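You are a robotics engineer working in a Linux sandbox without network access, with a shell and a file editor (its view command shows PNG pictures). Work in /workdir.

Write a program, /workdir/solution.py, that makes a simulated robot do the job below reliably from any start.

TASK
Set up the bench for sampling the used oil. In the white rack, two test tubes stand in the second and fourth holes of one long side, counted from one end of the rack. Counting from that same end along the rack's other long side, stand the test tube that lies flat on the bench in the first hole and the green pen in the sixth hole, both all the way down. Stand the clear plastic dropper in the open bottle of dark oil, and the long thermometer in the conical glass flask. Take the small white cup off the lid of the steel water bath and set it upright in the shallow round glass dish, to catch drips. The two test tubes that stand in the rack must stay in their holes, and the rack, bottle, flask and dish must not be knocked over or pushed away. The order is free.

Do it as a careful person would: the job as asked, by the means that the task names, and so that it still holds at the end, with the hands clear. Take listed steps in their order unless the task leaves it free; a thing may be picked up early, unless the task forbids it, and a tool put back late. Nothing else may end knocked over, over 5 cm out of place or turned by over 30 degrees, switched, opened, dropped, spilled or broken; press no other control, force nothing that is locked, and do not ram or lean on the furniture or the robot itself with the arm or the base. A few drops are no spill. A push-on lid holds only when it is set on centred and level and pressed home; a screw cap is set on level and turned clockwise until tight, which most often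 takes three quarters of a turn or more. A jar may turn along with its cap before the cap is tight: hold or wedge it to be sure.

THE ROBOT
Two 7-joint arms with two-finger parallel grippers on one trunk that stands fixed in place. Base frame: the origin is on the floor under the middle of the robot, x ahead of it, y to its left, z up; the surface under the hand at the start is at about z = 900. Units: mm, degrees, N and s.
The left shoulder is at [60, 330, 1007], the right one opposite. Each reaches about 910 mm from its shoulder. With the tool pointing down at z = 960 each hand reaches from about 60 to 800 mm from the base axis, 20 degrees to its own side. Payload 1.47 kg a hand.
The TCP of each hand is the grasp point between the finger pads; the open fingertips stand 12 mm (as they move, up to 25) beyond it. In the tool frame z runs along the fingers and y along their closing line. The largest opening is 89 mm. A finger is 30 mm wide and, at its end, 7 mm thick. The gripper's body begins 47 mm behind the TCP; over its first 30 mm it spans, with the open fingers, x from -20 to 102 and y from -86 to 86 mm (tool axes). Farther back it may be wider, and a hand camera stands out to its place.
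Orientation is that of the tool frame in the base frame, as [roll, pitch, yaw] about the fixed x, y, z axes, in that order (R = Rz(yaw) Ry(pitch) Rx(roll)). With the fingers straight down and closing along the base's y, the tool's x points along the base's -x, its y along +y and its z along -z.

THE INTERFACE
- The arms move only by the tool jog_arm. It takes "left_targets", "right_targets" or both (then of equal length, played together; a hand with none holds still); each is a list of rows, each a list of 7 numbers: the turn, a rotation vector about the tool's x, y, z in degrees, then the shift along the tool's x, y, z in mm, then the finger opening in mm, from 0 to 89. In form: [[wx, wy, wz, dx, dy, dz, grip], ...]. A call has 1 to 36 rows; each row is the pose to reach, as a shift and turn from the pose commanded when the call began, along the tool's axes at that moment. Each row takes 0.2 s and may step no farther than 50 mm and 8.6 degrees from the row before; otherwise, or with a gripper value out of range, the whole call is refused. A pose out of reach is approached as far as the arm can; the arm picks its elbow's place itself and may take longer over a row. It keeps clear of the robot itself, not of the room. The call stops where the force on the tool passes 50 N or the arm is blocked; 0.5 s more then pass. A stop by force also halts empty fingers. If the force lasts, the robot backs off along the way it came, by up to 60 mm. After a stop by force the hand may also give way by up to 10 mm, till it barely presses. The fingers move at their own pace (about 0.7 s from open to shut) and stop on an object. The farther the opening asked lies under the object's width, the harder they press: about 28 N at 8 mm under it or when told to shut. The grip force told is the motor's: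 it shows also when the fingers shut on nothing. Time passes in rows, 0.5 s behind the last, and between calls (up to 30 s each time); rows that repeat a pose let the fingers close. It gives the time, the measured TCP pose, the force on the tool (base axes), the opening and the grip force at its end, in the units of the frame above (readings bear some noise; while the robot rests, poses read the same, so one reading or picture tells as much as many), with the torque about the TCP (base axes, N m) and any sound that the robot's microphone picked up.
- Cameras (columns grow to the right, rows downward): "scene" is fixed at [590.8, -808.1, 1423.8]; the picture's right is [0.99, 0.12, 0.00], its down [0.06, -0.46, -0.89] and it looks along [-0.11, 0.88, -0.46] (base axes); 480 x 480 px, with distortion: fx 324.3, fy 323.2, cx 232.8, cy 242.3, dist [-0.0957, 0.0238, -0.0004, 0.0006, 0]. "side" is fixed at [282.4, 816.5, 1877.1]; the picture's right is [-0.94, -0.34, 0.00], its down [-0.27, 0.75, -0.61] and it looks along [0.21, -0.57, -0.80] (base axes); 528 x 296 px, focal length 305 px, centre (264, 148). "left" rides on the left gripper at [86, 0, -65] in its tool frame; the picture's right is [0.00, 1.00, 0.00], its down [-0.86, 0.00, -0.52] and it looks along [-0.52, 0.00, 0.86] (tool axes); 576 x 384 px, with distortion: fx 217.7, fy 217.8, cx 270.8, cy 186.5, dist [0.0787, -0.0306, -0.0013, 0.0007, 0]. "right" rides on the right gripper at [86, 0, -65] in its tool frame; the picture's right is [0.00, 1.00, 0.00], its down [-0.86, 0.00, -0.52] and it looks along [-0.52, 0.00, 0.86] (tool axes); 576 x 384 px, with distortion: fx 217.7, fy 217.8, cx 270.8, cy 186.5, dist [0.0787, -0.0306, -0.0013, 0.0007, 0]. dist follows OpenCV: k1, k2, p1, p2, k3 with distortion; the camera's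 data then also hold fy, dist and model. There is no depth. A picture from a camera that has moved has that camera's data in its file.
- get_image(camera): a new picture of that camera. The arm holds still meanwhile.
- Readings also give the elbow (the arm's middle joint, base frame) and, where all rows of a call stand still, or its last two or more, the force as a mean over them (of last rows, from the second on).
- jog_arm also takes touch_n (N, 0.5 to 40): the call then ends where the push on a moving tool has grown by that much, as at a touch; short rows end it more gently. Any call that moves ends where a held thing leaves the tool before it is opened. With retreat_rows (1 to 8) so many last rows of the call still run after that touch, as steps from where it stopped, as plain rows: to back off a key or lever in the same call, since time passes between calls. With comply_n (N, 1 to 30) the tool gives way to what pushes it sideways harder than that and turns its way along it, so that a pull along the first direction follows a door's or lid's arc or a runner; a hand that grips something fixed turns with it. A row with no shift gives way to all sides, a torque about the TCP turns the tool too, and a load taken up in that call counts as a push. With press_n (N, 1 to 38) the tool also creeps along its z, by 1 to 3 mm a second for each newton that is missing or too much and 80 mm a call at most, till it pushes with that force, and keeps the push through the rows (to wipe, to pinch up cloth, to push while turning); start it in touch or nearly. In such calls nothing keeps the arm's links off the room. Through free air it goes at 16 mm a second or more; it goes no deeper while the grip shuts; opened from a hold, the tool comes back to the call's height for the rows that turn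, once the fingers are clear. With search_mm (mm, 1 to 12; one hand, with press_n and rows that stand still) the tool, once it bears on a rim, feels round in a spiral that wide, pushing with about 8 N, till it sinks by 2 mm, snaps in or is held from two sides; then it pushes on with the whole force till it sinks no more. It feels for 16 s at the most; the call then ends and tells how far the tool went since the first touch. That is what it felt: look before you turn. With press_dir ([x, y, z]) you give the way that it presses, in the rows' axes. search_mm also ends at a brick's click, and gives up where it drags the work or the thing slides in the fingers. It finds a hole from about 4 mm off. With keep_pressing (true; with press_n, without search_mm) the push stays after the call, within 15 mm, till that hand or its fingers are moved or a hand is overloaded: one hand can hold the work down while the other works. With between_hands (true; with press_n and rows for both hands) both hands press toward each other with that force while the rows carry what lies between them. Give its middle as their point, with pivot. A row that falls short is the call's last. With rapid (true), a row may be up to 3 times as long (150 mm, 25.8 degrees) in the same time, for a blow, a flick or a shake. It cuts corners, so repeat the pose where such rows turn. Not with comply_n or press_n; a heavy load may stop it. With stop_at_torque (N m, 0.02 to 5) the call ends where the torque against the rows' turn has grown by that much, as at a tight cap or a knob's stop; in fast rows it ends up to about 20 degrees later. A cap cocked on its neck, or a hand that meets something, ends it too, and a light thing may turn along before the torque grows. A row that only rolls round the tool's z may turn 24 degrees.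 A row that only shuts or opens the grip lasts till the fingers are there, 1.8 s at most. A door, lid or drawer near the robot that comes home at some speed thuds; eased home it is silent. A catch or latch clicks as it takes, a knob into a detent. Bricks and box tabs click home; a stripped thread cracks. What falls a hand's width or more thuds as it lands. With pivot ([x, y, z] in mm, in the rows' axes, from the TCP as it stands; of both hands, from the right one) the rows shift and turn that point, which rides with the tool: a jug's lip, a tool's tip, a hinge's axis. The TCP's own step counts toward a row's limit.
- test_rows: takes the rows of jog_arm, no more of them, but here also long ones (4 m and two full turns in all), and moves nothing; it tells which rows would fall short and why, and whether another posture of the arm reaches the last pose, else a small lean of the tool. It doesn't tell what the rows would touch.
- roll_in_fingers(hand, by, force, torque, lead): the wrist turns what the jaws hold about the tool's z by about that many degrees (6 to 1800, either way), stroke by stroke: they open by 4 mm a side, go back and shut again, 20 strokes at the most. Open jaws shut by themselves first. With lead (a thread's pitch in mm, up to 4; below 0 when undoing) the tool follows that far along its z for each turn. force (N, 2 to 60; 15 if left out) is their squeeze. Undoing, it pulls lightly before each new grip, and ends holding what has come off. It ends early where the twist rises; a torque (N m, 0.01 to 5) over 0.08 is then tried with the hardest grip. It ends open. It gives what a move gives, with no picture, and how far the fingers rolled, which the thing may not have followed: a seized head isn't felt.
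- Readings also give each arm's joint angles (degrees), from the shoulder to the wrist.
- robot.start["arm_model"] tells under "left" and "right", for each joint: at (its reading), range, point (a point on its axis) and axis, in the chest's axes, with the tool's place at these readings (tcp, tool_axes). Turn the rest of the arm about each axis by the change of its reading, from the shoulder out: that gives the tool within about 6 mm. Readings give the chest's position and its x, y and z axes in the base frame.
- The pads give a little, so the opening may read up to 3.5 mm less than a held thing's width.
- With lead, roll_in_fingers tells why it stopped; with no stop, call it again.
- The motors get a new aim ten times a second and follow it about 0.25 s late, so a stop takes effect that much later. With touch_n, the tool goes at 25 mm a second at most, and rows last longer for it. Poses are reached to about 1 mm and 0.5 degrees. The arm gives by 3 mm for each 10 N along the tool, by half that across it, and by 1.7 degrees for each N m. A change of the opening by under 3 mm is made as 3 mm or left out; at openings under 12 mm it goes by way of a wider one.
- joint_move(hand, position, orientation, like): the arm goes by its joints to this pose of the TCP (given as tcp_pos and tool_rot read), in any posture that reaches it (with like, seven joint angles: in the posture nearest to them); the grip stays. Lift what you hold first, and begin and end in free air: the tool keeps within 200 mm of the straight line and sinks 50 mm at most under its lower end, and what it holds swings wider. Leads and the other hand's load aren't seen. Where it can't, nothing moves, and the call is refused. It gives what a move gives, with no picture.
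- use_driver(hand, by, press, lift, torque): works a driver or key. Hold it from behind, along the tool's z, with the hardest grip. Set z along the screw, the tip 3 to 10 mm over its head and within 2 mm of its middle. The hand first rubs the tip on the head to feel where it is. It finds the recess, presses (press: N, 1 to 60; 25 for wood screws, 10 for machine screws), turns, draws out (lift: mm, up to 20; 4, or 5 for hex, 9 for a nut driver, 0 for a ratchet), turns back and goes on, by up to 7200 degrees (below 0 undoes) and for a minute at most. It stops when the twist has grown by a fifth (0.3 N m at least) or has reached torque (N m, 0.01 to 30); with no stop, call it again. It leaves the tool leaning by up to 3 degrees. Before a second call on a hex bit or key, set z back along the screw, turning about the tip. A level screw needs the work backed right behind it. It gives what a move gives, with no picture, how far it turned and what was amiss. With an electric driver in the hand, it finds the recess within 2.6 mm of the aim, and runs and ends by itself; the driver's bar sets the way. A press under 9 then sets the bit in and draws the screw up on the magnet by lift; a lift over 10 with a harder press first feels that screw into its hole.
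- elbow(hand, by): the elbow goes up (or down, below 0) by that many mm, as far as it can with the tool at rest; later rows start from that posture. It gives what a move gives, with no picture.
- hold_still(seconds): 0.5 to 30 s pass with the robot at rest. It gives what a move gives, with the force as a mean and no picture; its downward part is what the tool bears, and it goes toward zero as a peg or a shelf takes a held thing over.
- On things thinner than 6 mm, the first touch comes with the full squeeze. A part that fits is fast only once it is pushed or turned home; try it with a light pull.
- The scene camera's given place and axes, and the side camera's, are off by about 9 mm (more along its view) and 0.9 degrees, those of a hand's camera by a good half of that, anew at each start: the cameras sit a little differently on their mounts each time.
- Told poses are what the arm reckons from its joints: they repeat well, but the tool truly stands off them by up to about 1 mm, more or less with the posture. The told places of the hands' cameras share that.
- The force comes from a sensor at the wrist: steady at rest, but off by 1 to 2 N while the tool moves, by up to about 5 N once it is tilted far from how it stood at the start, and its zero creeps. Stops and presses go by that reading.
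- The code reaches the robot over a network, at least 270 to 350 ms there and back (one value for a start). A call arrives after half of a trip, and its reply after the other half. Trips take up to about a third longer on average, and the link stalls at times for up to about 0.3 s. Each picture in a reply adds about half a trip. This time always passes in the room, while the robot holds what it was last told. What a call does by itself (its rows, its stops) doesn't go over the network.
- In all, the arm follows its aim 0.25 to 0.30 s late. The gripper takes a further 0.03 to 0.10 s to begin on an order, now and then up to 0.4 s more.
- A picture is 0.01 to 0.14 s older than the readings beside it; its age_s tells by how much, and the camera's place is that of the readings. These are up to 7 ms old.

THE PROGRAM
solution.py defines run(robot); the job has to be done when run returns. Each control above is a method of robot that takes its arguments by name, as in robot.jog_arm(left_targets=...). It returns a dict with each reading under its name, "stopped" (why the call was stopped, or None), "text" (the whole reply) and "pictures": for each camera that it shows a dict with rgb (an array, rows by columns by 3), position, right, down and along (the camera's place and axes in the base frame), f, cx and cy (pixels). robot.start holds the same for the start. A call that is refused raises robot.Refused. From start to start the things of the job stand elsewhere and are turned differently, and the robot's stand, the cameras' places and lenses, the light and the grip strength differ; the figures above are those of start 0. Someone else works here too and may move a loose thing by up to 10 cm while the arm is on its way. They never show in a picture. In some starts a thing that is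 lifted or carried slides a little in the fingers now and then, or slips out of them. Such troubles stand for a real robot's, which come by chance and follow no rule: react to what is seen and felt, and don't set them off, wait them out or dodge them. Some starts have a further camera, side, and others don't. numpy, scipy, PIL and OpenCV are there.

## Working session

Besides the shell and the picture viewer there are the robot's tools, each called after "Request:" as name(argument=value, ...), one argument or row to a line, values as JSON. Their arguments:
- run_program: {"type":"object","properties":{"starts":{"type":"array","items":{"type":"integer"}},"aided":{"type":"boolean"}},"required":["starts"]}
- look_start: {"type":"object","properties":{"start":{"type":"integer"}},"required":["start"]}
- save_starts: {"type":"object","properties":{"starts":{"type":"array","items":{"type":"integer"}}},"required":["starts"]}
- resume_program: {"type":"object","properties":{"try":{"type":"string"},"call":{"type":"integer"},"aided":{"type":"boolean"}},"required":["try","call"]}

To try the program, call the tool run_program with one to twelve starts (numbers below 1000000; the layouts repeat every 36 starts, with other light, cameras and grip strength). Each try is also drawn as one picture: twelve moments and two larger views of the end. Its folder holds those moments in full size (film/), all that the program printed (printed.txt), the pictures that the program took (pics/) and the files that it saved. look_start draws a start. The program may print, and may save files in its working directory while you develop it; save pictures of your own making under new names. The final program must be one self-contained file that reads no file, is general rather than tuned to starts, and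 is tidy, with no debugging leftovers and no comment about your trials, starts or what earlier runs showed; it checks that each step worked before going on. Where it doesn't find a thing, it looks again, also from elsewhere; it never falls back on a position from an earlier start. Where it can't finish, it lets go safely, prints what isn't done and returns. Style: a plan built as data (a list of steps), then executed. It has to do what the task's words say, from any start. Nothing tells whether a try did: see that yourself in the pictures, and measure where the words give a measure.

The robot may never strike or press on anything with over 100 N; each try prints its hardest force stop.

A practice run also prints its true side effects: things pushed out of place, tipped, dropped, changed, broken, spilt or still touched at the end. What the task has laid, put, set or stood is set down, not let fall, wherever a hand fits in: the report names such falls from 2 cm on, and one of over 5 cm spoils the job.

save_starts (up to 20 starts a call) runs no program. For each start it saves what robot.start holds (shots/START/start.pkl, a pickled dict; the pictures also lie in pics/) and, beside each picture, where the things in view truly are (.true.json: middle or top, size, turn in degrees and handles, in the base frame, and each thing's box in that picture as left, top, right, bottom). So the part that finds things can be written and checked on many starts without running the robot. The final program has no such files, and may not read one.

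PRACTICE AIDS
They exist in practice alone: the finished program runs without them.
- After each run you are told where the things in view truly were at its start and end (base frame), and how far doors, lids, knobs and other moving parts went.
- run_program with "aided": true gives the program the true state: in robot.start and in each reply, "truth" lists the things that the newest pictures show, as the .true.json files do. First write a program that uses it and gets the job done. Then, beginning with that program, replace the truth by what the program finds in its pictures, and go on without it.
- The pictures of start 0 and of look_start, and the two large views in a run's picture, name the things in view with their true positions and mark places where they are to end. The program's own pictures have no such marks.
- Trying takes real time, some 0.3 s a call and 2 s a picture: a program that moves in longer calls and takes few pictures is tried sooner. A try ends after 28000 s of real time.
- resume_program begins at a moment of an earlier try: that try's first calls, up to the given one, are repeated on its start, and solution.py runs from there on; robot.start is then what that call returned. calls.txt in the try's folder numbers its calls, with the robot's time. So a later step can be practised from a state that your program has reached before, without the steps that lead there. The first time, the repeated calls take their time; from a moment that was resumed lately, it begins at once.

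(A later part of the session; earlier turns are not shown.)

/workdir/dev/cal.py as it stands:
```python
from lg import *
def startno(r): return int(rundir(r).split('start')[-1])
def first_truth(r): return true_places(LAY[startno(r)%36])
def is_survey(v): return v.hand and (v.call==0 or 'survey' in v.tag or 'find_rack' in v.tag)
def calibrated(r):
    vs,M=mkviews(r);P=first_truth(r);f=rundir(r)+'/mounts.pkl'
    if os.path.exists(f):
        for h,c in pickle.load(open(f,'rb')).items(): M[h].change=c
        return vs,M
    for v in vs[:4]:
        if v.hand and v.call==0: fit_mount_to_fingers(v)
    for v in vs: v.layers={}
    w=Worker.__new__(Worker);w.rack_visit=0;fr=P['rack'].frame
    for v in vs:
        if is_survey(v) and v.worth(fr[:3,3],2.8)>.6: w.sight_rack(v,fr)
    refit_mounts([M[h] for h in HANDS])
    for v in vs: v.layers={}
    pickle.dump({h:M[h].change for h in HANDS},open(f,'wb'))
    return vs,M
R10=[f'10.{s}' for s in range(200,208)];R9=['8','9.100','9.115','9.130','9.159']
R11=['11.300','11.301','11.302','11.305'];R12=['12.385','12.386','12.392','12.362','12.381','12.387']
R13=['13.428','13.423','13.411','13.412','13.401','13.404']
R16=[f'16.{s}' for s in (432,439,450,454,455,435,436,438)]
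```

Request:
run_program(
  starts=[555,556,557,558,559,560,561,562,563,564,565,566],
)

```text
start 555: the program ran to its end; ended at 581 s after 299 calls; force stops 0; side effects: none; picture: runs/033_start555/film.png
truly, at the start (base frame, mm): pen middle [532.0, 110.0, 905.0], turned 176.0 degrees; rk top [685.0, 473.0, 904.0], turned -74.0 degrees; dropper middle [602.0, 163.0, 907.0], turned -36.0 degrees; used engine oil bottle middle [637.0, 344.0, 966.0], turned 145.0 degrees; lab thermometer middle [332.0, 292.0, 905.0], turned 180.0 degrees; conical flask middle [801.0, 110.0, 972.0], turned 91.0 degrees; test tube middle [530.0, 526.0, 908.0], turned -49.0 degrees; rk top [645.0, 618.0, 904.0], turned -74.0 degrees; small white cup middle [60.0, 816.0, 1198.0], turned -45.0 degrees; petri dish middle [66.0, 542.0, 907.0], turned 82.0 degrees; test tube middle [680.0, 600.0, 979.0], turned 160.0 degrees; test tube middle [696.0, 542.0, 979.0], turned 160.0 degrees; warming bath return hose middle [348.0, 674.0, 1283.0]; steel bath lid middle [180.0, 689.0, 1207.0], turned -45.0 degrees
truly, at the end (base frame, mm): pen middle [677.0, 477.0, 974.0], turned -43.0 degrees; rk top [685.0, 473.0, 904.0], turned -74.0 degrees; dropper middle [635.0, 344.0, 981.0], turned 7.0 degrees; used engine oil bottle middle [637.0, 344.0, 966.0], turned 145.0 degrees; lab thermometer middle [793.0, 116.0, 1054.0], turned 139.0 degrees; conical flask middle [801.0, 110.0, 972.0], turned 91.0 degrees; test tube middle [644.0, 620.0, 979.0], turned 85.0 degrees; rk top [645.0, 618.0, 904.0], turned -74.0 degrees; small white cup middle [67.0, 542.0, 915.0], turned -105.0 degrees; petri dish middle [66.0, 542.0, 907.0], turned 82.0 degrees; test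 tube middle [680.0, 600.0, 979.0], turned 160.0 degrees; test tube middle [696.0, 542.0, 979.0], turned 160.0 degrees; steel bath lid middle [180.0, 689.0, 1207.0], turned -45.0 degrees; warming bath return hose middle [348.0, 674.0, 1283.0]
truly, parts that move: air pump knob turns from 0 (shut) to 270 (open) degrees: 0 at the start, 0 to 0 on the way, 0 at the end; warming bath socket flap turns from 0 (shut) to 115 (open) degrees: 28.3 at the start, 28.3 to 28.3 on the way, 28.3 at the end; centrifuge lid turns from 0 (shut) to 100 (open) degrees: -0 at the start, -0 to -0 on the way, -0 at the end; spare socket flap turns from 0 (shut) to 115 (open) degrees: -0 at the start, -0 to -0 on the way, -0 at the end; centrifuge speed knob turns from 0 (shut) to 270 (open) degrees: 0 at the start, 0 to 0 on the way, 0 at the end; centrifuge power button slides from 0 (shut) to 2 (open) mm: -0 at the start, -0 to -0 on the way, -0 at the end; rotameter valve turns from 0 (shut) to 270 (open) degrees: 0 at the start, 0 to 0 on the way, 0 at the end; warming bath switch turns from -10 (shut) to 10 (open) degrees: 10 at the start, 10 to 10 on the way, 10 at the end

start 556: the program ran to its end; ended at 528 s after 275 calls; force stops 0; side effects: none; picture: runs/033_start556/film.png
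truly, at the start (base frame, mm): pen middle [597.0, 313.0, 905.0], turned -116.0 degrees; rk top [783.0, 496.0, 904.0], turned -56.0 degrees; dropper middle [499.0, 239.0, 907.0], turned -66.0 degrees; used engine oil bottle middle [754.0, 251.0, 966.0], turned 107.0 degrees; lab thermometer middle [377.0, 180.0, 905.0], turned 151.0 degrees; conical flask middle [796.0, 385.0, 972.0], turned 48.0 degrees; test tube middle [487.0, 562.0, 908.0], turned 137.0 degrees; rk top [698.0, 621.0, 904.0], turned -56.0 degrees; small white cup middle [-11.0, 887.0, 1198.0], turned -45.0 degrees; petri dish middle [240.0, 442.0, 907.0], turned 66.0 degrees; test tube middle [737.0, 615.0, 979.0], turned 178.0 degrees; test tube middle [771.0, 565.0, 979.0], turned 178.0 degrees
truly, at the end (base frame, mm): pen middle [774.0, 497.0, 975.0], turned -8.0 degrees; rk top [783.0, 496.0, 904.0], turned -56.0 degrees; dropper middle [751.0, 251.0, 981.0], turned 28.0 degrees; used engine oil bottle middle [754.0, 251.0, 966.0], turned 107.0 degrees; lab thermometer middle [793.0, 395.0, 1054.0], turned 106.0 degrees; conical flask middle [796.0, 385.0, 972.0], turned 48.0 degrees; test tube middle [698.0, 623.0, 979.0], turned 61.0 degrees; rk top [698.0, 621.0, 904.0], turned -56.0 degrees; small white cup middle [239.0, 440.0, 915.0], turned -16.0 degrees; petri dish middle [240.0, 442.0, 907.0], turned 66.0 degrees; test tube middle [737.0, 615.0, 979.0], turned 178.0 degrees; test tube middle [771.0, 565.0, 979.0], turned 179.0 degrees; warming bath return hose middle [277.0, 745.0, 1283.0]; steel bath lid middle [109.0, 760.0, 1207.0], turned -45.0 degrees
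truly, parts that move: centrifuge speed knob turns from 0 (shut) to 270 (open) degrees: 0 at the start, 0 to 0 on the way, 0 at the end; centrifuge lid turns from 0 (shut) to 100 (open) degrees: -0 at the start, -0 to -0 on the way, -0 at the end; warming bath socket flap turns from 0 (shut) to 115 (open) degrees: 28.3 at the start, 28.3 to 28.3 on the way, 28.3 at the end; spare socket flap turns from 0 (shut) to 115 (open) degrees: -0 at the start, -0 to -0 on the way, -0 at the end; rotameter valve turns from 0 (shut) to 270 (open) degrees: 0 at the start, 0 to 0 on the way, 0 at the end; air pump knob turns from 0 (shut) to 270 (open) degrees: 0 at the start, 0 to 0 on the way, 0 at the end; centrifuge power button slides from 0 (shut) to 2 (open) mm: -0 at the start, -0 to -0 on the way, -0 at the end; warming bath switch turns from -10 (shut) to 10 (open) degrees: 10 at the start, 10 to 10 on the way, 10 at the end

start 557: the program ran to its end; ended at 587 s after 308 calls; force stops 0; side effects: none; picture: runs/033_start557/film.png
truly, at the start (base frame, mm): pen middle [669.0, -340.0, 905.0], turned -62.0 degrees; rk top [709.0, -164.0, 904.0], turned -110.0 degrees; dropper middle [636.0, -181.0, 907.0], turned -98.0 degrees; used engine oil bottle middle [546.0, -355.0, 966.0], turned -54.0 degrees; lab thermometer middle [458.0, -157.0, 905.0], turned 116.0 degrees; conical flask middle [889.0, -210.0, 972.0], turned 15.0 degrees; test tube middle [494.0, 94.0, 908.0], turned 180.0 degrees; rk top [761.0, -23.0, 904.0], turned -110.0 degrees; small white cup middle [620.0, 635.0, 1198.0], turned -90.0 degrees; petri dish middle [596.0, 159.0, 907.0], turned 89.0 degrees; test tube middle [779.0, -58.0, 979.0], turned 124.0 degrees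; test tube middle [758.0, -115.0, 979.0], turned 124.0 degrees
truly, at the end (base frame, mm): pen middle [702.0, -162.0, 975.0], turned -21.0 degrees; rk top [709.0, -164.0, 904.0], turned -110.0 degrees; dropper middle [543.0, -353.0, 981.0], turned -42.0 degrees; used engine oil bottle middle [546.0, -355.0, 966.0], turned -54.0 degrees; lab thermometer middle [881.0, -217.0, 1054.0], turned -148.0 degrees; conical flask middle [889.0, -210.0, 972.0], turned 15.0 degrees; test tube middle [764.0, -21.0, 979.0], turned 11.0 degrees; rk top [761.0, -23.0, 904.0], turned -110.0 degrees; small white cup middle [595.0, 157.0, 915.0], turned -150.0 degrees; petri dish middle [596.0, 159.0, 907.0], turned 89.0 degrees; test tube middle [779.0, -58.0, 979.0], turned 124.0 degrees; test tube middle [758.0, -115.0, 979.0], turned 124.0 degrees
truly, parts that move: warming bath switch turns from -10 (shut) to 10 (open) degrees: 10 at the start, 10 to 10 on the way, 10 at the end; warming bath temperature knob turns from 0 (shut) to 270 (open) degrees: 98 at the start, 98 to 98 on the way, 98 at the end; rotameter valve turns from 0 (shut) to 270 (open) degrees: 0 at the start, 0 to 0 on the way, 0 at the end; air pump knob turns from 0 (shut) to 270 (open) degrees: 0 at the start, 0 to 0 on the way, 0 at the end; centrifuge lid turns from 0 (shut) to 100 (open) degrees: -0 at the start, -0 to -0 on the way, -0 at the end; centrifuge speed knob turns from 0 (shut) to 270 (open) degrees: 0 at the start, 0 to 0 on the way, 0 at the end; centrifuge power button slides from 0 (shut) to 2 (open) mm: -0 at the start, -0 to -0 on the way, -0 at the end; warming bath socket flap turns from 0 (shut) to 115 (open) degrees: 28.3 at the start, 28.3 to 28.3 on the way, 28.3 at the end

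start 558: the program ran to its end; ended at 611 s after 311 calls; force stops 0; side effects: none; picture: runs/033_start558/film.png
truly, at the start (base frame, mm): pen middle [535.0, -335.0, 905.0], turned 90.0 degrees; rk top [616.0, -156.0, 904.0], turned -133.0 degrees; dropper middle [456.0, -398.0, 907.0], turned -110.0 degrees; used engine oil bottle middle [591.0, -384.0, 966.0], turned -103.0 degrees; lab thermometer middle [490.0, 24.0, 905.0], turned -105.0 degrees; conical flask middle [859.0, -235.0, 972.0], turned -106.0 degrees; test tube middle [396.0, -5.0, 908.0], turned -107.0 degrees; rk top [719.0, -46.0, 904.0], turned -133.0 degrees; small white cup middle [620.0, 635.0, 1198.0], turned -90.0 degrees; petri dish middle [417.0, 321.0, 907.0], turned -105.0 degrees; test tube middle [722.0, -85.0, 979.0], turned 101.0 degrees; test tube middle [681.0, -129.0, 979.0], turned 101.0 degrees
truly, at the end (base frame, mm): pen middle [610.0, -159.0, 975.0], turned 41.0 degrees; rk top [616.0, -156.0, 904.0], turned -133.0 degrees; dropper middle [586.0, -385.0, 981.0], turned 47.0 degrees; used engine oil bottle middle [591.0, -384.0, 966.0], turned -103.0 degrees; lab thermometer middle [861.0, -246.0, 1054.0], turned -89.0 degrees; conical flask middle [859.0, -235.0, 972.0], turned -106.0 degrees; test tube middle [719.0, -44.0, 979.0], turned 23.0 degrees; rk top [719.0, -46.0, 904.0], turned -133.0 degrees; small white cup middle [413.0, 320.0, 915.0], turned -77.0 degrees; petri dish middle [417.0, 321.0, 907.0], turned -105.0 degrees; test tube middle [722.0, -85.0, 979.0], turned 101.0 degrees; test tube middle [681.0, -130.0, 979.0], turned 101.0 degrees
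truly, parts that move: warming bath switch turns from -10 (shut) to 10 (open) degrees: 10 at the start, 10 to 10 on the way, 10 at the end; rotameter valve turns from 0 (shut) to 270 (open) degrees: 0 at the start, 0 to 0 on the way, 0 at the end; air pump knob turns from 0 (shut) to 270 (open) degrees: 0 at the start, 0 to 0 on the way, 0 at the end; centrifuge speed knob turns from 0 (shut) to 270 (open) degrees: 0 at the start, 0 to 0 on the way, 0 at the end; centrifuge lid turns from 0 (shut) to 100 (open) degrees: -0 at the start, -0 to -0 on the way, -0 at the end; centrifuge power button slides from 0 (shut) to 2 (open) mm: -0 at the start, -0 to -0 on the way, -0 at the end; warming bath socket flap turns from 0 (shut) to 115 (open) degrees: 28.3 at the start, 28.3 to 28.3 on the way, 28.3 at the end; warming bath temperature knob turns from 0 (shut) to 270 (open) degrees: 98 at the start, 98 to 98 on the way, 98 at the end

start 559: the program ran to its end; ended at 564 s after 297 calls; force stops 0; side effects: none; picture: runs/033_start559/film.png
truly, at the start (base frame, mm): pen middle [514.0, -99.0, 905.0], turned 16.0 degrees; rk top [725.0, -226.0, 904.0], turned -97.0 degrees; dropper middle [515.0, -226.0, 907.0], turned 11.0 degrees; used engine oil bottle middle [624.0, -355.0, 966.0], turned -163.0 degrees; lab thermometer middle [410.0, -103.0, 905.0], turned -93.0 degrees; conical flask middle [757.0, -412.0, 972.0], turned 37.0 degrees; test tube middle [696.0, 75.0, 908.0], turned -96.0 degrees; rk top [743.0, -76.0, 904.0], turned -97.0 degrees; small white cup middle [620.0, 585.0, 1198.0], turned -90.0 degrees; petri dish middle [449.0, 203.0, 907.0], turned -98.0 degrees; test tube middle [769.0, -106.0, 979.0], turned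 137.0 degrees; test tube middle [761.0, -166.0, 979.0], turned 137.0 degrees; warming bath return hose middle [723.0, 280.0, 1283.0]; steel bath lid middle [615.0, 410.0, 1207.0], turned -90.0 degrees
truly, at the end (base frame, mm): pen middle [719.0, -219.0, 975.0], turned -59.0 degrees; rk top [725.0, -226.0, 904.0], turned -97.0 degrees; dropper middle [622.0, -353.0, 981.0], turned -33.0 degrees; used engine oil bottle middle [624.0, -355.0, 966.0], turned -163.0 degrees; lab thermometer middle [766.0, -417.0, 1054.0], turned -35.0 degrees; conical flask middle [757.0, -412.0, 972.0], turned 37.0 degrees; test tube middle [738.0, -74.0, 979.0], turned 143.0 degrees; rk top [743.0, -76.0, 904.0], turned -97.0 degrees; small white cup middle [446.0, 201.0, 915.0], turned -106.0 degrees; petri dish middle [449.0, 203.0, 907.0], turned -98.0 degrees; test tube middle [769.0, -106.0, 979.0], turned 137.0 degrees; test tube middle [761.0, -166.0, 979.0], turned 137.0 degrees
truly, parts that move: rotameter valve turns from 0 (shut) to 270 (open) degrees: 0 at the start, 0 to 0 on the way, 0 at the end; centrifuge speed knob turns from 0 (shut) to 270 (open) degrees: 0 at the start, 0 to 0 on the way, 0 at the end; centrifuge lid turns from 0 (shut) to 100 (open) degrees: -0 at the start, -0 to -0 on the way, -0 at the end; centrifuge power button slides from 0 (shut) to 2 (open) mm: -0 at the start, -0 to -0 on the way, -0 at the end; warming bath socket flap turns from 0 (shut) to 115 (open) degrees: 28.3 at the start, 28.3 to 28.3 on the way, 28.3 at the end; upper boss thumb screw turns from 0 (shut) to 180 (open) degrees: -0 at the start, -0 to -0 on the way, -0 at the end; upper boss wing screw turns from 0 (shut) to 180 (open) degrees: 0 at the start, 0 to 0 on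 the way, 0 at the end; centre boss thumb screw turns from 0 (shut) to 180 (open) degrees: -0 at the start, -0 to -0 on the way, -0 at the end

start 560: the program ran to its end; ended at 563 s after 299 calls; force stops 0; side effects: none; picture: runs/033_start560/film.png
truly, at the start (base frame, mm): pen middle [466.0, 2.0, 905.0], turned -97.0 degrees; rk top [732.0, -25.0, 904.0], turned -71.0 degrees; dropper middle [391.0, -209.0, 907.0], turned 107.0 degrees; used engine oil bottle middle [531.0, -160.0, 966.0], turned 177.0 degrees; lab thermometer middle [270.0, 75.0, 905.0], turned -90.0 degrees; conical flask middle [781.0, -174.0, 972.0], turned 96.0 degrees; test tube middle [444.0, 161.0, 908.0], turned 158.0 degrees; rk top [682.0, 117.0, 904.0], turned -71.0 degrees; small white cup middle [469.0, 785.0, 1198.0], turned -90.0 degrees; petri dish middle [266.0, 623.0, 907.0], turned -122.0 degrees; test tube middle [718.0, 101.0, 979.0], turned 163.0 degrees; test tube middle [738.0, 44.0, 979.0], turned 163.0 degrees; warming bath return hose middle [573.0, 480.0, 1283.0]; steel bath lid middle [465.0, 610.0, 1207.0], turned -90.0 degrees
truly, at the end (base frame, mm): pen middle [725.0, -26.0, 975.0], turned 27.0 degrees; rk top [732.0, -25.0, 904.0], turned -71.0 degrees; dropper middle [527.0, -160.0, 981.0], turned -6.0 degrees; used engine oil bottle middle [531.0, -160.0, 966.0], turned 177.0 degrees; lab thermometer middle [790.0, -179.0, 1053.0], turned -29.0 degrees; conical flask middle [781.0, -174.0, 972.0], turned 96.0 degrees; test tube middle [683.0, 119.0, 979.0], turned 27.0 degrees; rk top [682.0, 117.0, 904.0], turned -71.0 degrees; small white cup middle [266.0, 622.0, 915.0], turned 149.0 degrees; petri dish middle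 [266.0, 623.0, 907.0], turned -123.0 degrees; test tube middle [718.0, 101.0, 979.0], turned 163.0 degrees; test tube middle [738.0, 44.0, 979.0], turned 163.0 degrees
truly, parts that move: centrifuge lid turns from 0 (shut) to 100 (open) degrees: -0 at the start, -0 to -0 on the way, -0 at the end; centrifuge speed knob turns from 0 (shut) to 270 (open) degrees: 0 at the start, 0 to 0 on the way, 0 at the end; centrifuge power button slides from 0 (shut) to 2 (open) mm: -0 at the start, -0 to -0 on the way, -0 at the end; warming bath switch turns from -10 (shut) to 10 (open) degrees: 10 at the start, 10 to 10 on the way, 10 at the end; warming bath socket flap turns from 0 (shut) to 115 (open) degrees: 28.3 at the start, 28.3 to 28.3 on the way, 28.3 at the end; spare socket flap turns from 0 (shut) to 115 (open) degrees: -0 at the start, -0 to -0 on the way, -0 at the end; warming bath temperature knob turns from 0 (shut) to 270 (open) degrees: 98 at the start, 98 to 98 on the way, 98 at the end; rotameter valve turns from 0 (shut) to 270 (open) degrees: 0 at the start, 0 to 0 on the way, 0 at the end

start 561: the program ran to its end; ended at 716 s after 366 calls; force stops 0; side effects: none; picture: runs/033_start561/film.png
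truly, at the start (base frame, mm): pen middle [745.0, -510.0, 905.0], turned -109.0 degrees; rk top [642.0, -440.0, 904.0], turned -77.0 degrees; dropper middle [577.0, -702.0, 907.0], turned -78.0 degrees; used engine oil bottle middle [502.0, -669.0, 966.0], turned -107.0 degrees; lab thermometer middle [458.0, -441.0, 905.0], turned 101.0 degrees; conical flask middle [895.0, -443.0, 972.0], turned 43.0 degrees; test tube middle [481.0, -205.0, 908.0], turned 108.0 degrees; rk top [609.0, -293.0, 904.0], turned -77.0 degrees; small white cup middle [619.0, 335.0, 1198.0], turned -90.0 degrees; petri dish middle [413.0, 175.0, 907.0], turned -101.0 degrees; test tube middle [643.0, -313.0, 979.0], turned 157.0 degrees; test tube middle [656.0, -372.0, 979.0], turned 157.0 degrees; rotameter valve middle [610.0, 403.0, 1288.0], turned to 0.0 degrees (shut 0.0, open 270.0); steel bath lid middle [615.0, 160.0, 1207.0], turned -90.0 degrees; air pump knob middle [468.0, 503.0, 1004.0], turned to 0.0 degrees (shut 0.0, open 270.0); air pump middle [484.0, 504.0, 949.0], turned -15.0 degrees
truly, at the end (base frame, mm): pen middle [637.0, -447.0, 975.0], turned 49.0 degrees; rk top [643.0, -440.0, 904.0], turned -77.0 degrees; dropper middle [498.0, -668.0, 981.0], turned -37.0 degrees; used engine oil bottle middle [502.0, -669.0, 966.0], turned -107.0 degrees; lab thermometer middle [896.0, -433.0, 1054.0], turned 86.0 degrees; conical flask middle [895.0, -443.0, 972.0], turned 43.0 degrees; test tube middle [604.0, -291.0, 979.0], turned 173.0 degrees; rk top [610.0, -293.0, 904.0], turned -77.0 degrees; small white cup middle [410.0, 173.0, 915.0], turned -87.0 degrees; petri dish middle [413.0, 175.0, 907.0], turned -101.0 degrees; test tube middle [644.0, -313.0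, 979.0], turned 157.0 degrees; test tube middle [657.0, -372.0, 979.0], turned 156.0 degrees; air pump knob middle [468.0, 503.0, 1004.0], turned to 0.0 degrees (shut 0.0, open 270.0)
truly, parts that move: rotameter valve turns from 0 (shut) to 270 (open) degrees: 0 at the start, 0 to 0 on the way, 0 at the end; air pump knob turns from 0 (shut) to 270 (open) degrees: 0 at the start, 0 to 0 on the way, 0 at the end; centrifuge lid turns from 0 (shut) to 100 (open) degrees: -0 at the start, -0 to -0 on the way, -0 at the end; centrifuge speed knob turns from 0 (shut) to 270 (open) degrees: 0 at the start, 0 to 0 on the way, 0 at the end; centrifuge power button slides from 0 (shut) to 2 (open) mm: -0 at the start, -0 to -0 on the way, -0 at the end; warming bath socket flap turns from 0 (shut) to 115 (open) degrees: 28.3 at the start, 28.3 to 28.3 on the way, 28.3 at the end; spare socket flap turns from 0 (shut) to 115 (open) degrees: -0 at the start, -0 to -0 on the way, -0 at the end; lower boss wing screw turns from 0 (shut) to 180 (open) degrees: 0 at the start, 0 to 0 on the way, 0 at the end

start 562: the program ran to its end; ended at 697 s after 346 calls; force stops 0; side effects: none; picture: runs/033_start562/film.png
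truly, at the start (base frame, mm): pen middle [728.0, -44.0, 905.0], turned 174.0 degrees; rk top [771.0, 54.0, 904.0], turned -76.0 degrees; dropper middle [460.0, -171.0, 907.0], turned -145.0 degrees; used engine oil bottle middle [718.0, -131.0, 966.0], turned -18.0 degrees; lab thermometer middle [431.0, 46.0, 905.0], turned 92.0 degrees; conical flask middle [950.0, -232.0, 972.0], turned -108.0 degrees; test tube middle [507.0, 206.0, 908.0], turned 71.0 degrees; rk top [736.0, 200.0, 904.0], turned -76.0 degrees; small white cup middle [619.0, 685.0, 1198.0], turned -90.0 degrees; petri dish middle [436.0, 417.0, 907.0], turned -123.0 degrees; test tube middle [770.0, 181.0, 979.0], turned 158.0 degrees; test tube middle [784.0, 123.0, 979.0], turned 158.0 degrees
truly, at the end (base frame, mm): pen middle [765.0, 53.0, 975.0], turned 21.0 degrees; rk top [771.0, 54.0, 904.0], turned -76.0 degrees; dropper middle [718.0, -130.0, 980.0], turned 46.0 degrees; used engine oil bottle middle [718.0, -131.0, 966.0], turned -18.0 degrees; lab thermometer middle [939.0, -234.0, 1047.0], turned -172.0 degrees; conical flask middle [950.0, -232.0, 972.0], turned -108.0 degrees; test tube middle [731.0, 197.0, 979.0], turned -123.0 degrees; rk top [736.0, 200.0, 904.0], turned -76.0 degrees; small white cup middle [433.0, 415.0, 915.0], turned 144.0 degrees; petri dish middle [436.0, 417.0, 907.0], turned -123.0 degrees; test tube middle [770.0, 181.0, 979.0], turned 158.0 degrees; test tube middle [784.0, 123.0, 979.0], turned 158.0 degrees
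truly, parts that move: rotameter valve turns from 0 (shut) to 270 (open) degrees: 0 at the start, 0 to 0 on the way, 0 at the end; air pump knob turns from 0 (shut) to 270 (open) degrees: 0 at the start, 0 to 0 on the way, 0 at the end; warming bath socket flap turns from 0 (shut) to 115 (open) degrees: 28.3 at the start, 28.3 to 28.3 on the way, 28.3 at the end; centrifuge speed knob turns from 0 (shut) to 270 (open) degrees: 0 at the start, 0 to 0 on the way, 0 at the end; centrifuge lid turns from 0 (shut) to 100 (open) degrees: -0 at the start, -0 to -0 on the way, -0 at the end; centrifuge power button slides from 0 (shut) to 2 (open) mm: -0 at the start, -0 to -0 on the way, -0 at the end; warming bath switch turns from -10 (shut) to 10 (open) degrees: 10 at the start, 10 to 10 on the way, 10 at the end; centre boss wing screw turns from 0 (shut) to 180 (open) degrees: 0 at the start, 0 to 0 on the way, 0 at the end

start 563: the program ran to its end; ended at 909 s after 443 calls; force stops 0; side effects: none; picture: runs/033_start563/film.png
truly, at the start (base frame, mm): pen middle [389.0, -124.0, 905.0], turned -96.0 degrees; rk top [686.0, -95.0, 904.0], turned -97.0 degrees; dropper middle [584.0, -32.0, 907.0], turned -133.0 degrees; used engine oil bottle middle [643.0, -262.0, 966.0], turned 155.0 degrees; lab thermometer middle [446.0, -56.0, 905.0], turned 92.0 degrees; conical flask middle [935.0, -218.0, 972.0], turned 68.0 degrees; test tube middle [569.0, 129.0, 908.0], turned -41.0 degrees; rk top [705.0, 55.0, 904.0], turned -97.0 degrees; small white cup middle [620.0, 685.0, 1198.0], turned -90.0 degrees; petri dish middle [426.0, 455.0, 907.0], turned 83.0 degrees; test tube middle [730.0, 24.0, 979.0], turned 137.0 degrees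; test tube middle [722.0, -35.0, 979.0], turned 137.0 degrees; warming bath return hose middle [723.0, 380.0, 1283.0]
truly, at the end (base frame, mm): pen middle [690.0, -99.0, 975.0], turned 146.0 degrees; rk top [686.0, -95.0, 904.0], turned -97.0 degrees; dropper middle [641.0, -260.0, 981.0], turned -36.0 degrees; used engine oil bottle middle [643.0, -262.0, 966.0], turned 155.0 degrees; lab thermometer middle [945.0, -221.0, 1047.0], turned -9.0 degrees; conical flask middle [935.0, -218.0, 972.0], turned 68.0 degrees; test tube middle [699.0, 58.0, 978.0], turned 158.0 degrees; rk top [705.0, 55.0, 904.0], turned -97.0 degrees; small white cup middle [424.0, 456.0, 915.0], turned 146.0 degrees; petri dish middle [426.0, 455.0, 907.0], turned 83.0 degrees; test tube middle [730.0, 24.0, 979.0], turned 137.0 degrees; test tube middle [722.0, -35.0, 979.0], turned 137.0 degrees
truly, parts that move: air pump knob turns from 0 (shut) to 270 (open) degrees: 0 at the start, 0 to 0 on the way, 0 at the end; centrifuge speed knob turns from 0 (shut) to 270 (open) degrees: 0 at the start, 0 to 0 on the way, 0 at the end; centrifuge power button slides from 0 (shut) to 2 (open) mm: -0 at the start, -0 to -0 on the way, -0 at the end; centrifuge lid turns from 0 (shut) to 100 (open) degrees: -0 at the start, -0 to -0 on the way, -0 at the end; warming bath socket flap turns from 0 (shut) to 115 (open) degrees: 28.3 at the start, 28.3 to 28.3 on the way, 28.3 at the end; spare socket flap turns from 0 (shut) to 115 (open) degrees: -0 at the start, -0 to -0 on the way, -0 at the end; rotameter valve turns from 0 (shut) to 270 (open) degrees: 0 at the start, 0 to 0 on the way, 0 at the end; warming bath switch turns from -10 (shut) to 10 (open) degrees: 10 at the start, 10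 to 10 on the way, 10 at the end
Not done: the thermometer in the flask (the thermometer is not to be seen).

start 564: the program ran to its end; ended at 963 s after 503 calls; force stops 0; side effects: none; picture: runs/033_start564/film.png
truly, at the start (base frame, mm): pen middle [451.0, -384.0, 905.0], turned 49.0 degrees; rk top [678.0, -173.0, 904.0], turned -60.0 degrees; dropper middle [430.0, -188.0, 907.0], turned -117.0 degrees; used engine oil bottle middle [629.0, -352.0, 966.0], turned 67.0 degrees; lab thermometer middle [370.0, -124.0, 905.0], turned -90.0 degrees; conical flask middle [873.0, -299.0, 972.0], turned 173.0 degrees; test tube middle [480.0, 46.0, 908.0], turned -159.0 degrees; rk top [602.0, -43.0, 904.0], turned -60.0 degrees; small white cup middle [569.0, 635.0, 1198.0], turned -90.0 degrees; petri dish middle [439.0, 168.0, 907.0], turned -68.0 degrees; test tube middle [641.0, -51.0, 979.0], turned 174.0 degrees; test tube middle [671.0, -104.0, 979.0], turned 174.0 degrees; warming bath return hose middle [673.0, 330.0, 1283.0]; test tube rack middle [654.0, -100.0, 937.0], turned -60.0 degrees; steel bath lid middle [565.0, 460.0, 1207.0], turned -90.0 degrees; warming bath cord middle [892.0, 117.0, 1148.0]
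truly, at the end (base frame, mm): pen middle [675.0, -170.0, 975.0], turned -74.0 degrees; rk top [678.0, -173.0, 904.0], turned -60.0 degrees; dropper middle [625.0, -350.0, 981.0], turned -9.0 degrees; used engine oil bottle middle [629.0, -352.0, 966.0], turned 67.0 degrees; lab thermometer middle [980.0, -322.0, 1114.0], turned -12.0 degrees; conical flask middle [872.0, -299.0, 972.0], turned 173.0 degrees; test tube middle [601.0, -41.0, 979.0], turned 53.0 degrees; rk top [603.0, -42.0, 904.0], turned -60.0 degrees; small white cup middle [437.0, 165.0, 915.0], turned -123.0 degrees; petri dish middle [439.0, 168.0, 907.0], turned -68.0 degrees; test tube middle [641.0, -51.0, 979.0], turned 174.0 degrees; test tube middle [671.0, -103.0, 979.0], turned 174.0 degrees
truly, parts that move: warming bath socket flap turns from 0 (shut) to 115 (open) degrees: 28.3 at the start, 28.3 to 28.3 on the way, 28.3 at the end; centrifuge lid turns from 0 (shut) to 100 (open) degrees: -0 at the start, -0 to -0 on the way, -0 at the end; centrifuge speed knob turns from 0 (shut) to 270 (open) degrees: 0 at the start, 0 to 0 on the way, 0 at the end; centrifuge power button slides from 0 (shut) to 2 (open) mm: -0 at the start, -0 to -0 on the way, -0 at the end; rotameter valve turns from 0 (shut) to 270 (open) degrees: 0 at the start, 0 to 0 on the way, 0 at the end; air pump knob turns from 0 (shut) to 270 (open) degrees: 0 at the start, 0 to 0 on the way, 0 at the end; warming bath switch turns from -10 (shut) to 10 (open) degrees: 10 at the start, 10 to 10 on the way, 10 at the end; centre boss wing screw turns from 0 (shut) to 180 (open) degrees: 0 at the start, 0 to 0 on the way, 0 at the end
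Not done: the thermometer in the flask (the thermometer is not to be seen).

start 565: the program ran to its end; ended at 581 s after 295 calls; force stops 0; side effects: none; picture: runs/033_start565/film.png
truly, at the start (base frame, mm): pen middle [617.0, -47.0, 905.0], turned -125.0 degrees; rk top [720.0, -86.0, 904.0], turned -166.0 degrees; dropper middle [431.0, -301.0, 907.0], turned -68.0 degrees; used engine oil bottle middle [564.0, -299.0, 966.0], turned 132.0 degrees; lab thermometer middle [416.0, 25.0, 905.0], turned 98.0 degrees; conical flask middle [702.0, -372.0, 972.0], turned 151.0 degrees; test tube middle [637.0, 98.0, 908.0], turned 147.0 degrees; rk top [867.0, -51.0, 904.0], turned -166.0 degrees; small white cup middle [569.0, 585.0, 1198.0], turned -90.0 degrees; petri dish middle [410.0, 346.0, 907.0], turned -90.0 degrees; test tube middle [847.0, -85.0, 979.0], turned 67.0 degrees; test tube middle [789.0, -99.0, 979.0], turned 68.0 degrees; warming bath return hose middle [673.0, 280.0, 1283.0]; steel bath lid middle [565.0, 410.0, 1207.0], turned -90.0 degrees
truly, at the end (base frame, mm): pen middle [725.0, -85.0, 975.0], turned -169.0 degrees; rk top [720.0, -86.0, 904.0], turned -167.0 degrees; dropper middle [561.0, -300.0, 981.0], turned 61.0 degrees; used engine oil bottle middle [564.0, -299.0, 966.0], turned 132.0 degrees; lab thermometer middle [692.0, -377.0, 1053.0], turned -164.0 degrees; conical flask middle [702.0, -372.0, 972.0], turned 151.0 degrees; test tube middle [868.0, -48.0, 979.0], turned 18.0 degrees; rk top [867.0, -51.0, 904.0], turned -167.0 degrees; small white cup middle [409.0, 347.0, 915.0], turned 165.0 degrees; petri dish middle [410.0, 346.0, 907.0], turned -90.0 degrees; test tube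 middle [847.0, -85.0, 979.0], turned 67.0 degrees; test tube middle [789.0, -99.0, 979.0], turned 68.0 degrees
truly, parts that move: rotameter valve turns from 0 (shut) to 270 (open) degrees: 0 at the start, 0 to 0 on the way, 0 at the end; air pump knob turns from 0 (shut) to 270 (open) degrees: 0 at the start, 0 to 0 on the way, 0 at the end; centrifuge speed knob turns from 0 (shut) to 270 (open) degrees: 0 at the start, 0 to 0 on the way, 0 at the end; centrifuge lid turns from 0 (shut) to 100 (open) degrees: -0 at the start, -0 to -0 on the way, -0 at the end; warming bath socket flap turns from 0 (shut) to 115 (open) degrees: 28.3 at the start, 28.3 to 28.3 on the way, 28.3 at the end; centrifuge power button slides from 0 (shut) to 2 (open) mm: -0 at the start, -0 to -0 on the way, -0 at the end; spare socket flap turns from 0 (shut) to 115 (open) degrees: -0 at the start, -0 to -0 on the way, -0 at the end; centre boss thumb screw turns from 0 (shut) to 180 (open) degrees: -0 at the start, -0 to -0 on the way, -0 at the end

start 566: the program ran to its end; ended at 704 s after 335 calls; force stops 0; side effects: none; picture: runs/033_start566/film.png
truly, at the start (base frame, mm): pen middle [330.0, -422.0, 905.0], turned -177.0 degrees; rk top [325.0, -560.0, 904.0], turned 154.0 degrees; dropper middle [163.0, -525.0, 907.0], turned -110.0 degrees; used engine oil bottle middle [200.0, -646.0, 966.0], turned -62.0 degrees; lab thermometer middle [240.0, -344.0, 905.0], turned -136.0 degrees; conical flask middle [480.0, -748.0, 972.0], turned -132.0 degrees; test tube middle [446.0, -452.0, 908.0], turned -133.0 degrees; rk top [460.0, -626.0, 904.0], turned 154.0 degrees; small white cup middle [852.0, -24.0, 1198.0], turned -135.0 degrees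; petri dish middle [542.0, -59.0, 907.0], turned 87.0 degrees; test tube middle [423.0, -640.0, 979.0], turned 28.0 degrees; test tube middle [369.0, -614.0, 979.0], turned 28.0 degrees; steel bath lid middle [724.0, -144.0, 1207.0], turned -135.0 degrees
truly, at the end (base frame, mm): pen middle [332.0, -555.0, 973.0], turned -168.0 degrees; rk top [324.0, -560.0, 904.0], turned 154.0 degrees; dropper middle [200.0, -646.0, 980.0], turned 25.0 degrees; used engine oil bottle middle [200.0, -646.0, 966.0], turned -62.0 degrees; lab thermometer middle [489.0, -753.0, 1054.0], turned -21.0 degrees; conical flask middle [480.0, -748.0, 972.0], turned -132.0 degrees; test tube middle [459.0, -620.0, 978.0], turned 100.0 degrees; rk top [460.0, -626.0, 904.0], turned 154.0 degrees; small white cup middle [541.0, -59.0, 915.0], turned -153.0 degrees; petri dish middle [542.0, -59.0, 907.0], turned 87.0 degrees; test tube middle [423.0, -640.0, 979.0], turned 28.0 degrees; test tube middle [369.0, -614.0, 979.0], turned 28.0 degrees
truly, parts that move: rotameter valve turns from 0 (shut) to 270 (open) degrees: 0 at the start, 0 to 0 on the way, 0 at the end; warming bath switch turns from -10 (shut) to 10 (open) degrees: 10 at the start, 10 to 10 on the way, 10 at the end; air pump knob turns from 0 (shut) to 270 (open) degrees: 0 at the start, 0 to 0 on the way, 0 at the end; centrifuge lid turns from 0 (shut) to 100 (open) degrees: -0 at the start, -0 to -0 on the way, -0 at the end; centrifuge speed knob turns from 0 (shut) to 270 (open) degrees: 0 at the start, 0 to 0 on the way, 0 at the end; centrifuge power button slides from 0 (shut) to 2 (open) mm: -0 at the start, -0 to -0 on the way, -0 at the end; warming bath socket flap turns from 0 (shut) to 115 (open)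 degrees: 28.3 at the start, 28.3 to 28.3 on the way, 28.3 at the end; spare socket flap turns from 0 (shut) to 115 (open) degrees: -0 at the start, -0 to -0 on the way, -0 at the end
```

```bash
cd /workdir; for s in 563 564; do echo == $s; ls runs/033_start$s/pics | grep png | tail -32 | tr '\n' ' '; echo; grep -n "hold_still" runs/033_start$s/calls.txt; done; awk '{printf "%s %s %s | ", $1,$2,$4}' runs/033_start564/calls.txt | tail -c 5200
```

```text
== 563
352_right.png 357_right.png 359_right.png 369_left.png 371_left.png 376_left.png 379_left.png 387_right.png 390_right.png 393_right.png 396_right.png 398_right.png 401_right.png 405_right.png 409_right.png 416_right.png 420_right.png 422_right.png 432_left.png 434_left.png 441_left.png 444_left.png 454_right.png 457_right.png 460_right.png 463_right.png 465_right.png 468_right.png 473_right.png 477_right.png 485_right.png 489_right.png 
260:260 513.4 s hold_still
294:294 592.0 s hold_still
== 564
391_right.png 402_left.png 410_left.png 414_left.png 420_left.png 424_left.png 430_left.png 440_right.png 444_right.png 447_right.png 449_right.png 452_right.png 457_right.png 461_right.png 466_right.png 468_right.png 473_right.png 485_left.png 490_left.png 494_left.png 499_left.png 502_left.png 514_right.png 519_right.png 522_right.png 524_right.png 527_right.png 531_right.png 535_right.png 540_right.png 545_right.png 551_right.png 
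162:162 319.6 s hold_still
341:341 634.1 s hold_still
move | 274 519.0 joint_move | 275 521.2 joint_move | 276 522.7 joint_move | 277 524.1 joint_move | 278 526.3 joint_move | 279 526.6 get_image | 280 529.3 jog_arm | 281 530.7 joint_move | 282 532.1 joint_move | 283 532.5 get_image | 284 534.1 jog_arm | 285 534.4 get_image | 286 535.7 jog_arm | 287 538.3 jog_arm | 288 540.3 jog_arm | 289 542.1 jog_arm | 290 544.5 joint_move | 291 545.9 joint_move | 292 548.1 joint_move | 293 550.3 joint_move | 294 550.6 get_image | 295 553.6 joint_move | 296 553.9 get_image | 297 557.8 jog_arm | 298 560.5 jog_arm | 299 562.2 jog_arm | 300 564.9 jog_arm | 301 566.9 joint_move | 302 568.8 joint_move | 303 569.1 get_image | 304 571.1 joint_move | 305 572.7 joint_move | 306 574.4 joint_move | 307 576.0 joint_move | 308 578.2 joint_move | 309 579.9 joint_move | 310 581.5 joint_move | 311 583.7 joint_move | 312 585.2 joint_move | 313 585.5 get_image | 314 592.1 jog_arm | 315 593.7 joint_move | 316 595.2 joint_move | 317 596.6 joint_move | 318 597.8 joint_move | 319 598.1 get_image | 320 600.5 jog_arm | 321 600.9 get_image | 322 602.4 jog_arm | 323 604.4 jog_arm | 324 606.3 jog_arm | 325 608.7 jog_arm | 326 611.6 joint_move | 327 613.1 joint_move | 328 614.7 joint_move | 329 616.1 joint_move | 330 618.3 joint_move | 331 619.9 joint_move | 332 622.0 joint_move | 333 623.5 joint_move | 334 624.9 joint_move | 335 625.2 get_image | 336 628.0 joint_move | 337 629.4 joint_move | 338 630.6 joint_move | 339 631.0 get_image | 340 632.3 jog_arm | 341 634.1 hold_still | 342 636.9 jog_arm | 343 638.5 joint_move | 344 639.9 joint_move | 345 641.3 joint_move | 346 641.6 get_image | 347 643.5 joint_move | 348 645.8 joint_move | 349 648.0 joint_move | 350 649.6 joint_move | 351 652.0 joint_move | 352 653.6 joint_move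 | 353 655.5 joint_move | 354 657.0 joint_move | 355 658.6 joint_move | 356 660.1 joint_move | 357 660.5 get_image | 358 665.4 joint_move | 359 666.9 joint_move | 360 668.5 joint_move | 361 670.2 joint_move | 362 671.6 joint_move | 363 673.1 joint_move | 364 673.4 get_image | 365 675.3 joint_move | 366 676.9 joint_move | 367 678.7 joint_move | 368 679.1 get_image | 369 681.0 joint_move | 370 683.2 joint_move | 371 684.6 joint_move | 372 686.0 joint_move | 373 688.0 joint_move | 374 688.3 get_image | 375 690.0 joint_move | 376 691.6 joint_move | 377 693.9 joint_move | 378 694.2 get_image | 379 696.7 joint_move | 380 698.9 joint_move | 381 700.4 joint_move | 382 702.6 joint_move | 383 702.9 get_image | 384 705.4 joint_move | 385 706.9 joint_move | 386 708.4 joint_move | 387 709.9 joint_move | 388 711.4 joint_move | 389 712.8 joint_move | 390 715.0 joint_move | 391 716.4 joint_move | 392 718.6 joint_move | 393 718.9 get_image | 394 720.5 joint_move | 395 722.7 joint_move | 396 724.2 joint_move | 397 724.5 get_image | 398 726.9 joint_move | 399 728.3 joint_move | 400 728.6 get_image | 401 730.5 joint_move | 402 730.8 get_image | 403 732.4 joint_move | 404 733.8 joint_move | 405 734.2 get_image | 406 736.0 joint_move | 407 737.6 joint_move | 408 739.1 joint_move | 409 739.5 get_image | 410 742.2 joint_move | 411 744.8 joint_move | 412 746.5 joint_move | 413 746.8 get_image | 414 756.9 joint_move | 415 758.3 joint_move | 416 759.6 joint_move | 417 761.2 joint_move | 418 761.5 get_image | 419 773.3 joint_move | 420 773.7 get_image | 421 786.0 joint_move | 422 787.7 joint_move | 423 788.9 joint_move | 424 789.2 get_image | 425 805.5 joint_move | 426 806.9 joint_move | 427 809.2 joint_move | 428 810.9 joint_move | 429 813.5 joint_move | 430 815.0 joint_move | 431 817.3 joint_move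 | 432 818.9 joint_move | 433 821.2 joint_move | 434 822.7 joint_move | 435 824.2 joint_move | 436 824.6 get_image | 437 826.5 joint_move | 438 828.9 joint_move | 439 830.6 joint_move | 440 830.9 get_image | 441 833.6 joint_move | 442 835.4 joint_move | 443 837.0 joint_move | 444 837.4 get_image | 445 839.3 joint_move | 446 841.0 joint_move | 447 842.4 joint_move | 448 843.9 joint_move | 449 844.2 get_image | 450 846.0 joint_move | 451 847.5 joint_move | 452 847.9 get_image | 453 850.1 joint_move | 454 851.7 joint_move | 455 854.2 joint_move | 456 855.6 joint_move | 457 857.8 joint_move | 458 859.3 joint_move | 459 860.7 joint_move | 460 862.4 joint_move | 461 863.9 joint_move | 462 866.0 joint_move | 463 867.4 joint_move | 464 867.7 get_image | 465 870.1 joint_move | 466 871.5 joint_move | 467 873.1 joint_move | 468 873.5 get_image | 469 875.1 joint_move | 470 876.5 joint_move | 471 876.8 get_image | 472 878.9 joint_move | 473 879.3 get_image | 474 880.8 joint_move | 475 882.3 joint_move | 476 882.7 get_image | 477 884.4 joint_move | 478 886.7 joint_move | 479 888.2 joint_move | 480 888.5 get_image | 481 890.5 joint_move | 482 892.2 joint_move | 483 894.1 joint_move | 484 894.5 get_image | 485 903.9 joint_move | 486 906.1 joint_move | 487 907.5 joint_move | 488 909.0 joint_move | 489 909.3 get_image | 490 921.1 joint_move | 491 923.5 joint_move | 492 924.8 joint_move | 493 925.0 get_image | 494 937.3 joint_move | 495 938.9 joint_move | 496 940.5 joint_move | 497 942.3 joint_move | 498 944.0 joint_move | 499 944.4 get_image | 500 956.8 joint_move | 501 958.3 joint_move | 502 960.2 joint_move | 503 962.5 joint_move | 
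```

View /workdir/runs/033_start564/film.png

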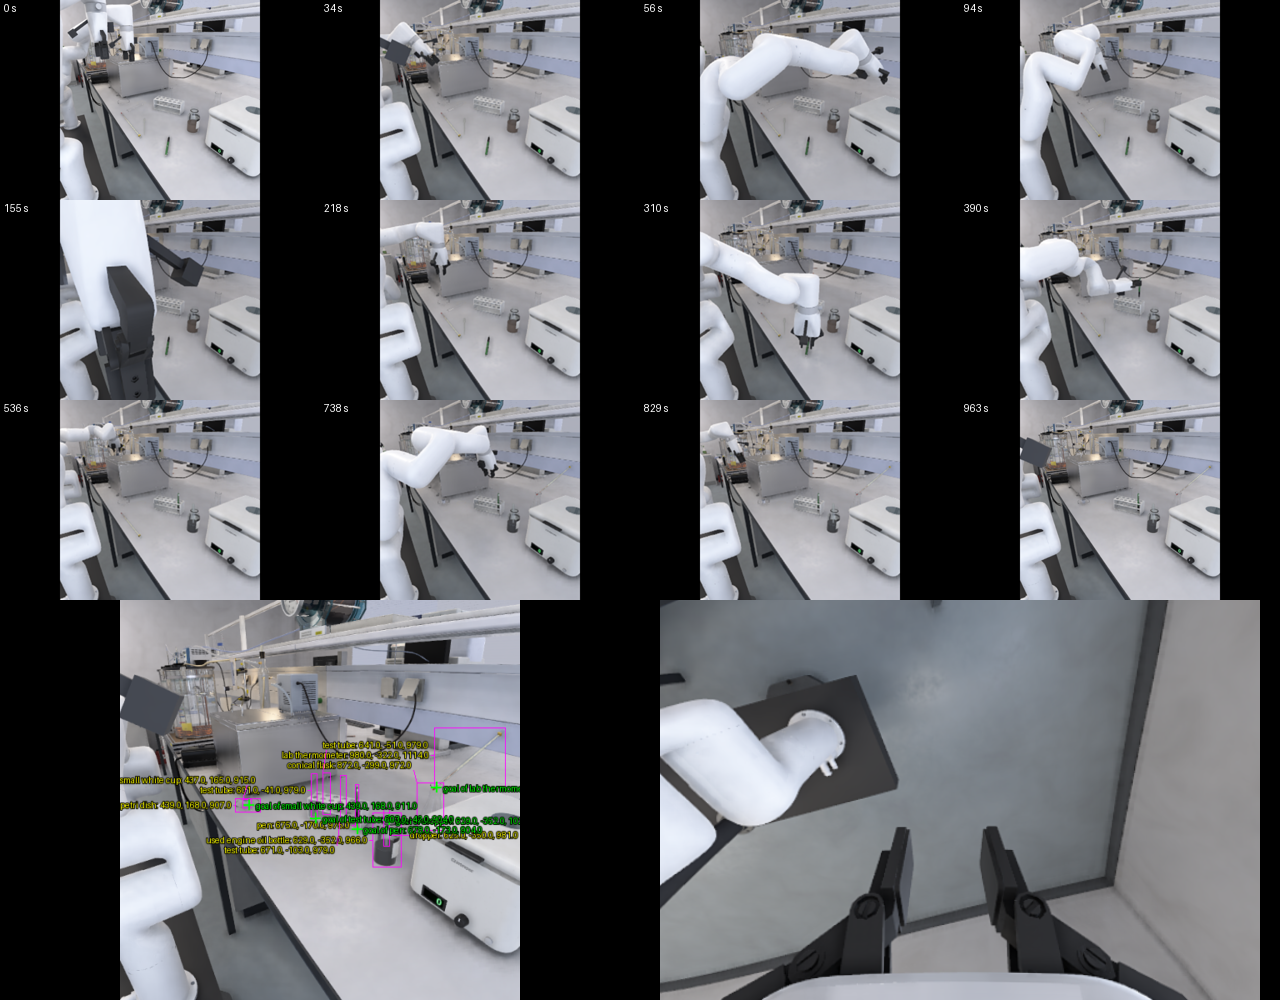

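```bash
cd /workdir; ls runs/033_start564/pics | grep png | sed -n '40,62p' | tr '\n' ' '; echo; ls runs/033_start563/pics | grep png | sed -n '36,62p' | tr '\n' ' '; echo;  awk 'NR>240 && NR<330{printf "%s %s %s | ", $1,$2,$4}' runs/033_start563/calls.txt; cat dev/tv.py
```

```text
262_right.png 265_right.png 269_right.png 274_right.png 282_right.png 284_right.png 293_right.png 300_right.png 310_right.png 320_left.png 324_left.png 326_left.png 336_left.png 338_left.png 346_left.png 356_right.png 363_right.png 365_right.png 379_right.png 384_right.png 391_right.png 402_left.png 410_left.png 
233_right.png 245_right.png 255_left.png 259_left.png 261_left.png 272_left.png 275_left.png 283_left.png 293_right.png 295_right.png 306_right.png 310_right.png 317_right.png 319_right.png 329_right.png 334_right.png 342_right.png 346_right.png 352_right.png 357_right.png 359_right.png 369_left.png 371_left.png 376_left.png 379_left.png 387_right.png 390_right.png 
241 465.2 jog_arm | 242 467.1 joint_move | 243 468.9 joint_move | 244 469.3 get_image | 245 487.7 jog_arm | 246 489.4 joint_move | 247 491.0 joint_move | 248 492.4 joint_move | 249 494.2 joint_move | 250 496.6 joint_move | 251 498.2 joint_move | 252 499.8 joint_move | 253 500.1 get_image | 254 503.4 jog_arm | 255 503.8 get_image | 256 505.3 jog_arm | 257 507.3 jog_arm | 258 509.6 jog_arm | 259 511.5 jog_arm | 260 513.4 hold_still | 261 515.4 jog_arm | 262 517.0 joint_move | 263 518.5 joint_move | 264 520.0 joint_move | 265 520.3 get_image | 266 522.4 joint_move | 267 524.2 joint_move | 268 525.9 joint_move | 269 526.2 get_image | 270 547.4 jog_arm | 271 549.3 joint_move | 272 551.1 joint_move | 273 552.7 joint_move | 274 553.9 joint_move | 275 554.2 get_image | 276 556.8 jog_arm | 277 557.1 get_image | 278 558.7 jog_arm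 | 279 560.6 jog_arm | 280 562.5 jog_arm | 281 565.0 jog_arm | 282 567.9 joint_move | 283 569.3 joint_move | 284 571.1 joint_move | 285 572.7 joint_move | 286 574.4 joint_move | 287 574.7 get_image | 288 577.2 joint_move | 289 578.8 joint_move | 290 580.1 joint_move | 291 580.5 get_image | 292 582.1 jog_arm | 293 590.1 jog_arm | 294 592.0 hold_still | 295 593.9 jog_arm | 296 595.5 joint_move | 297 596.9 joint_move | 298 598.3 joint_move | 299 598.6 get_image | 300 601.3 joint_move | 301 603.7 joint_move | 302 605.3 joint_move | 303 605.6 get_image | 304 609.2 joint_move | 305 610.9 joint_move | 306 612.4 joint_move | 307 613.6 joint_move | 308 614.0 get_image | 309 619.0 joint_move | 310 620.6 joint_move | 311 622.2 joint_move | 312 623.9 joint_move | 313 624.3 get_image | 314 629.7 joint_move | 315 630.1 get_image | 316 638.4 joint_move | 317 639.9 joint_move | 318 641.4 joint_move | 319 643.0 joint_move | 320 644.5 joint_move | 321 646.0 joint_move | 322 647.5 joint_move | 323 649.0 joint_move | 324 649.3 get_image | 325 651.2 joint_move | 326 651.5 get_image | 327 654.4 joint_move | 328 655.9 joint_move | 329 658.1 joint_move | # views of a tidy run, rebuilt from its pics
from cal import *
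from PIL import Image
def tidy_views(r):
    d=rundir(r);M={h:Mount(MOUNT) for h in HANDS};out=[]
    c=[0]*9+[int(l.split()[0]) for l in open(d+'/calls.txt') if 'get_image' in l];k=9
    for f in sorted(glob.glob(d+'/pics/*.png')):
        b=os.path.basename(f);cam=b[4:-4];call=0
        if not b.startswith('000'): call=c[k];k+=1
        if cam not in HANDS: continue
        p=json.load(open(f[:-3]+'json'));p['rgb']=np.array(Image.open(f).convert('RGB'))
        v=View(p,cam,picture_pose(p)@np.linalg.inv(MOUNT),M[cam],89.,None);v.call=call;out.append(v)
    return out,M
def calibrate(r,vs,M,n):
    for v in vs[:2]: fit_mount_to_fingers(v)
    for v in vs: v.layers={}
    w=Worker.__new__(Worker);w.rack_visit=0;fr=first_truth(r)['rack'].frame
    for v in vs[:n]:
        if v.worth(fr[:3,3],2.8)>.8: w.sight_rack(v,fr)
    refit_mounts([M[h] for h in HANDS])
    for v in vs: v.layers={}
```

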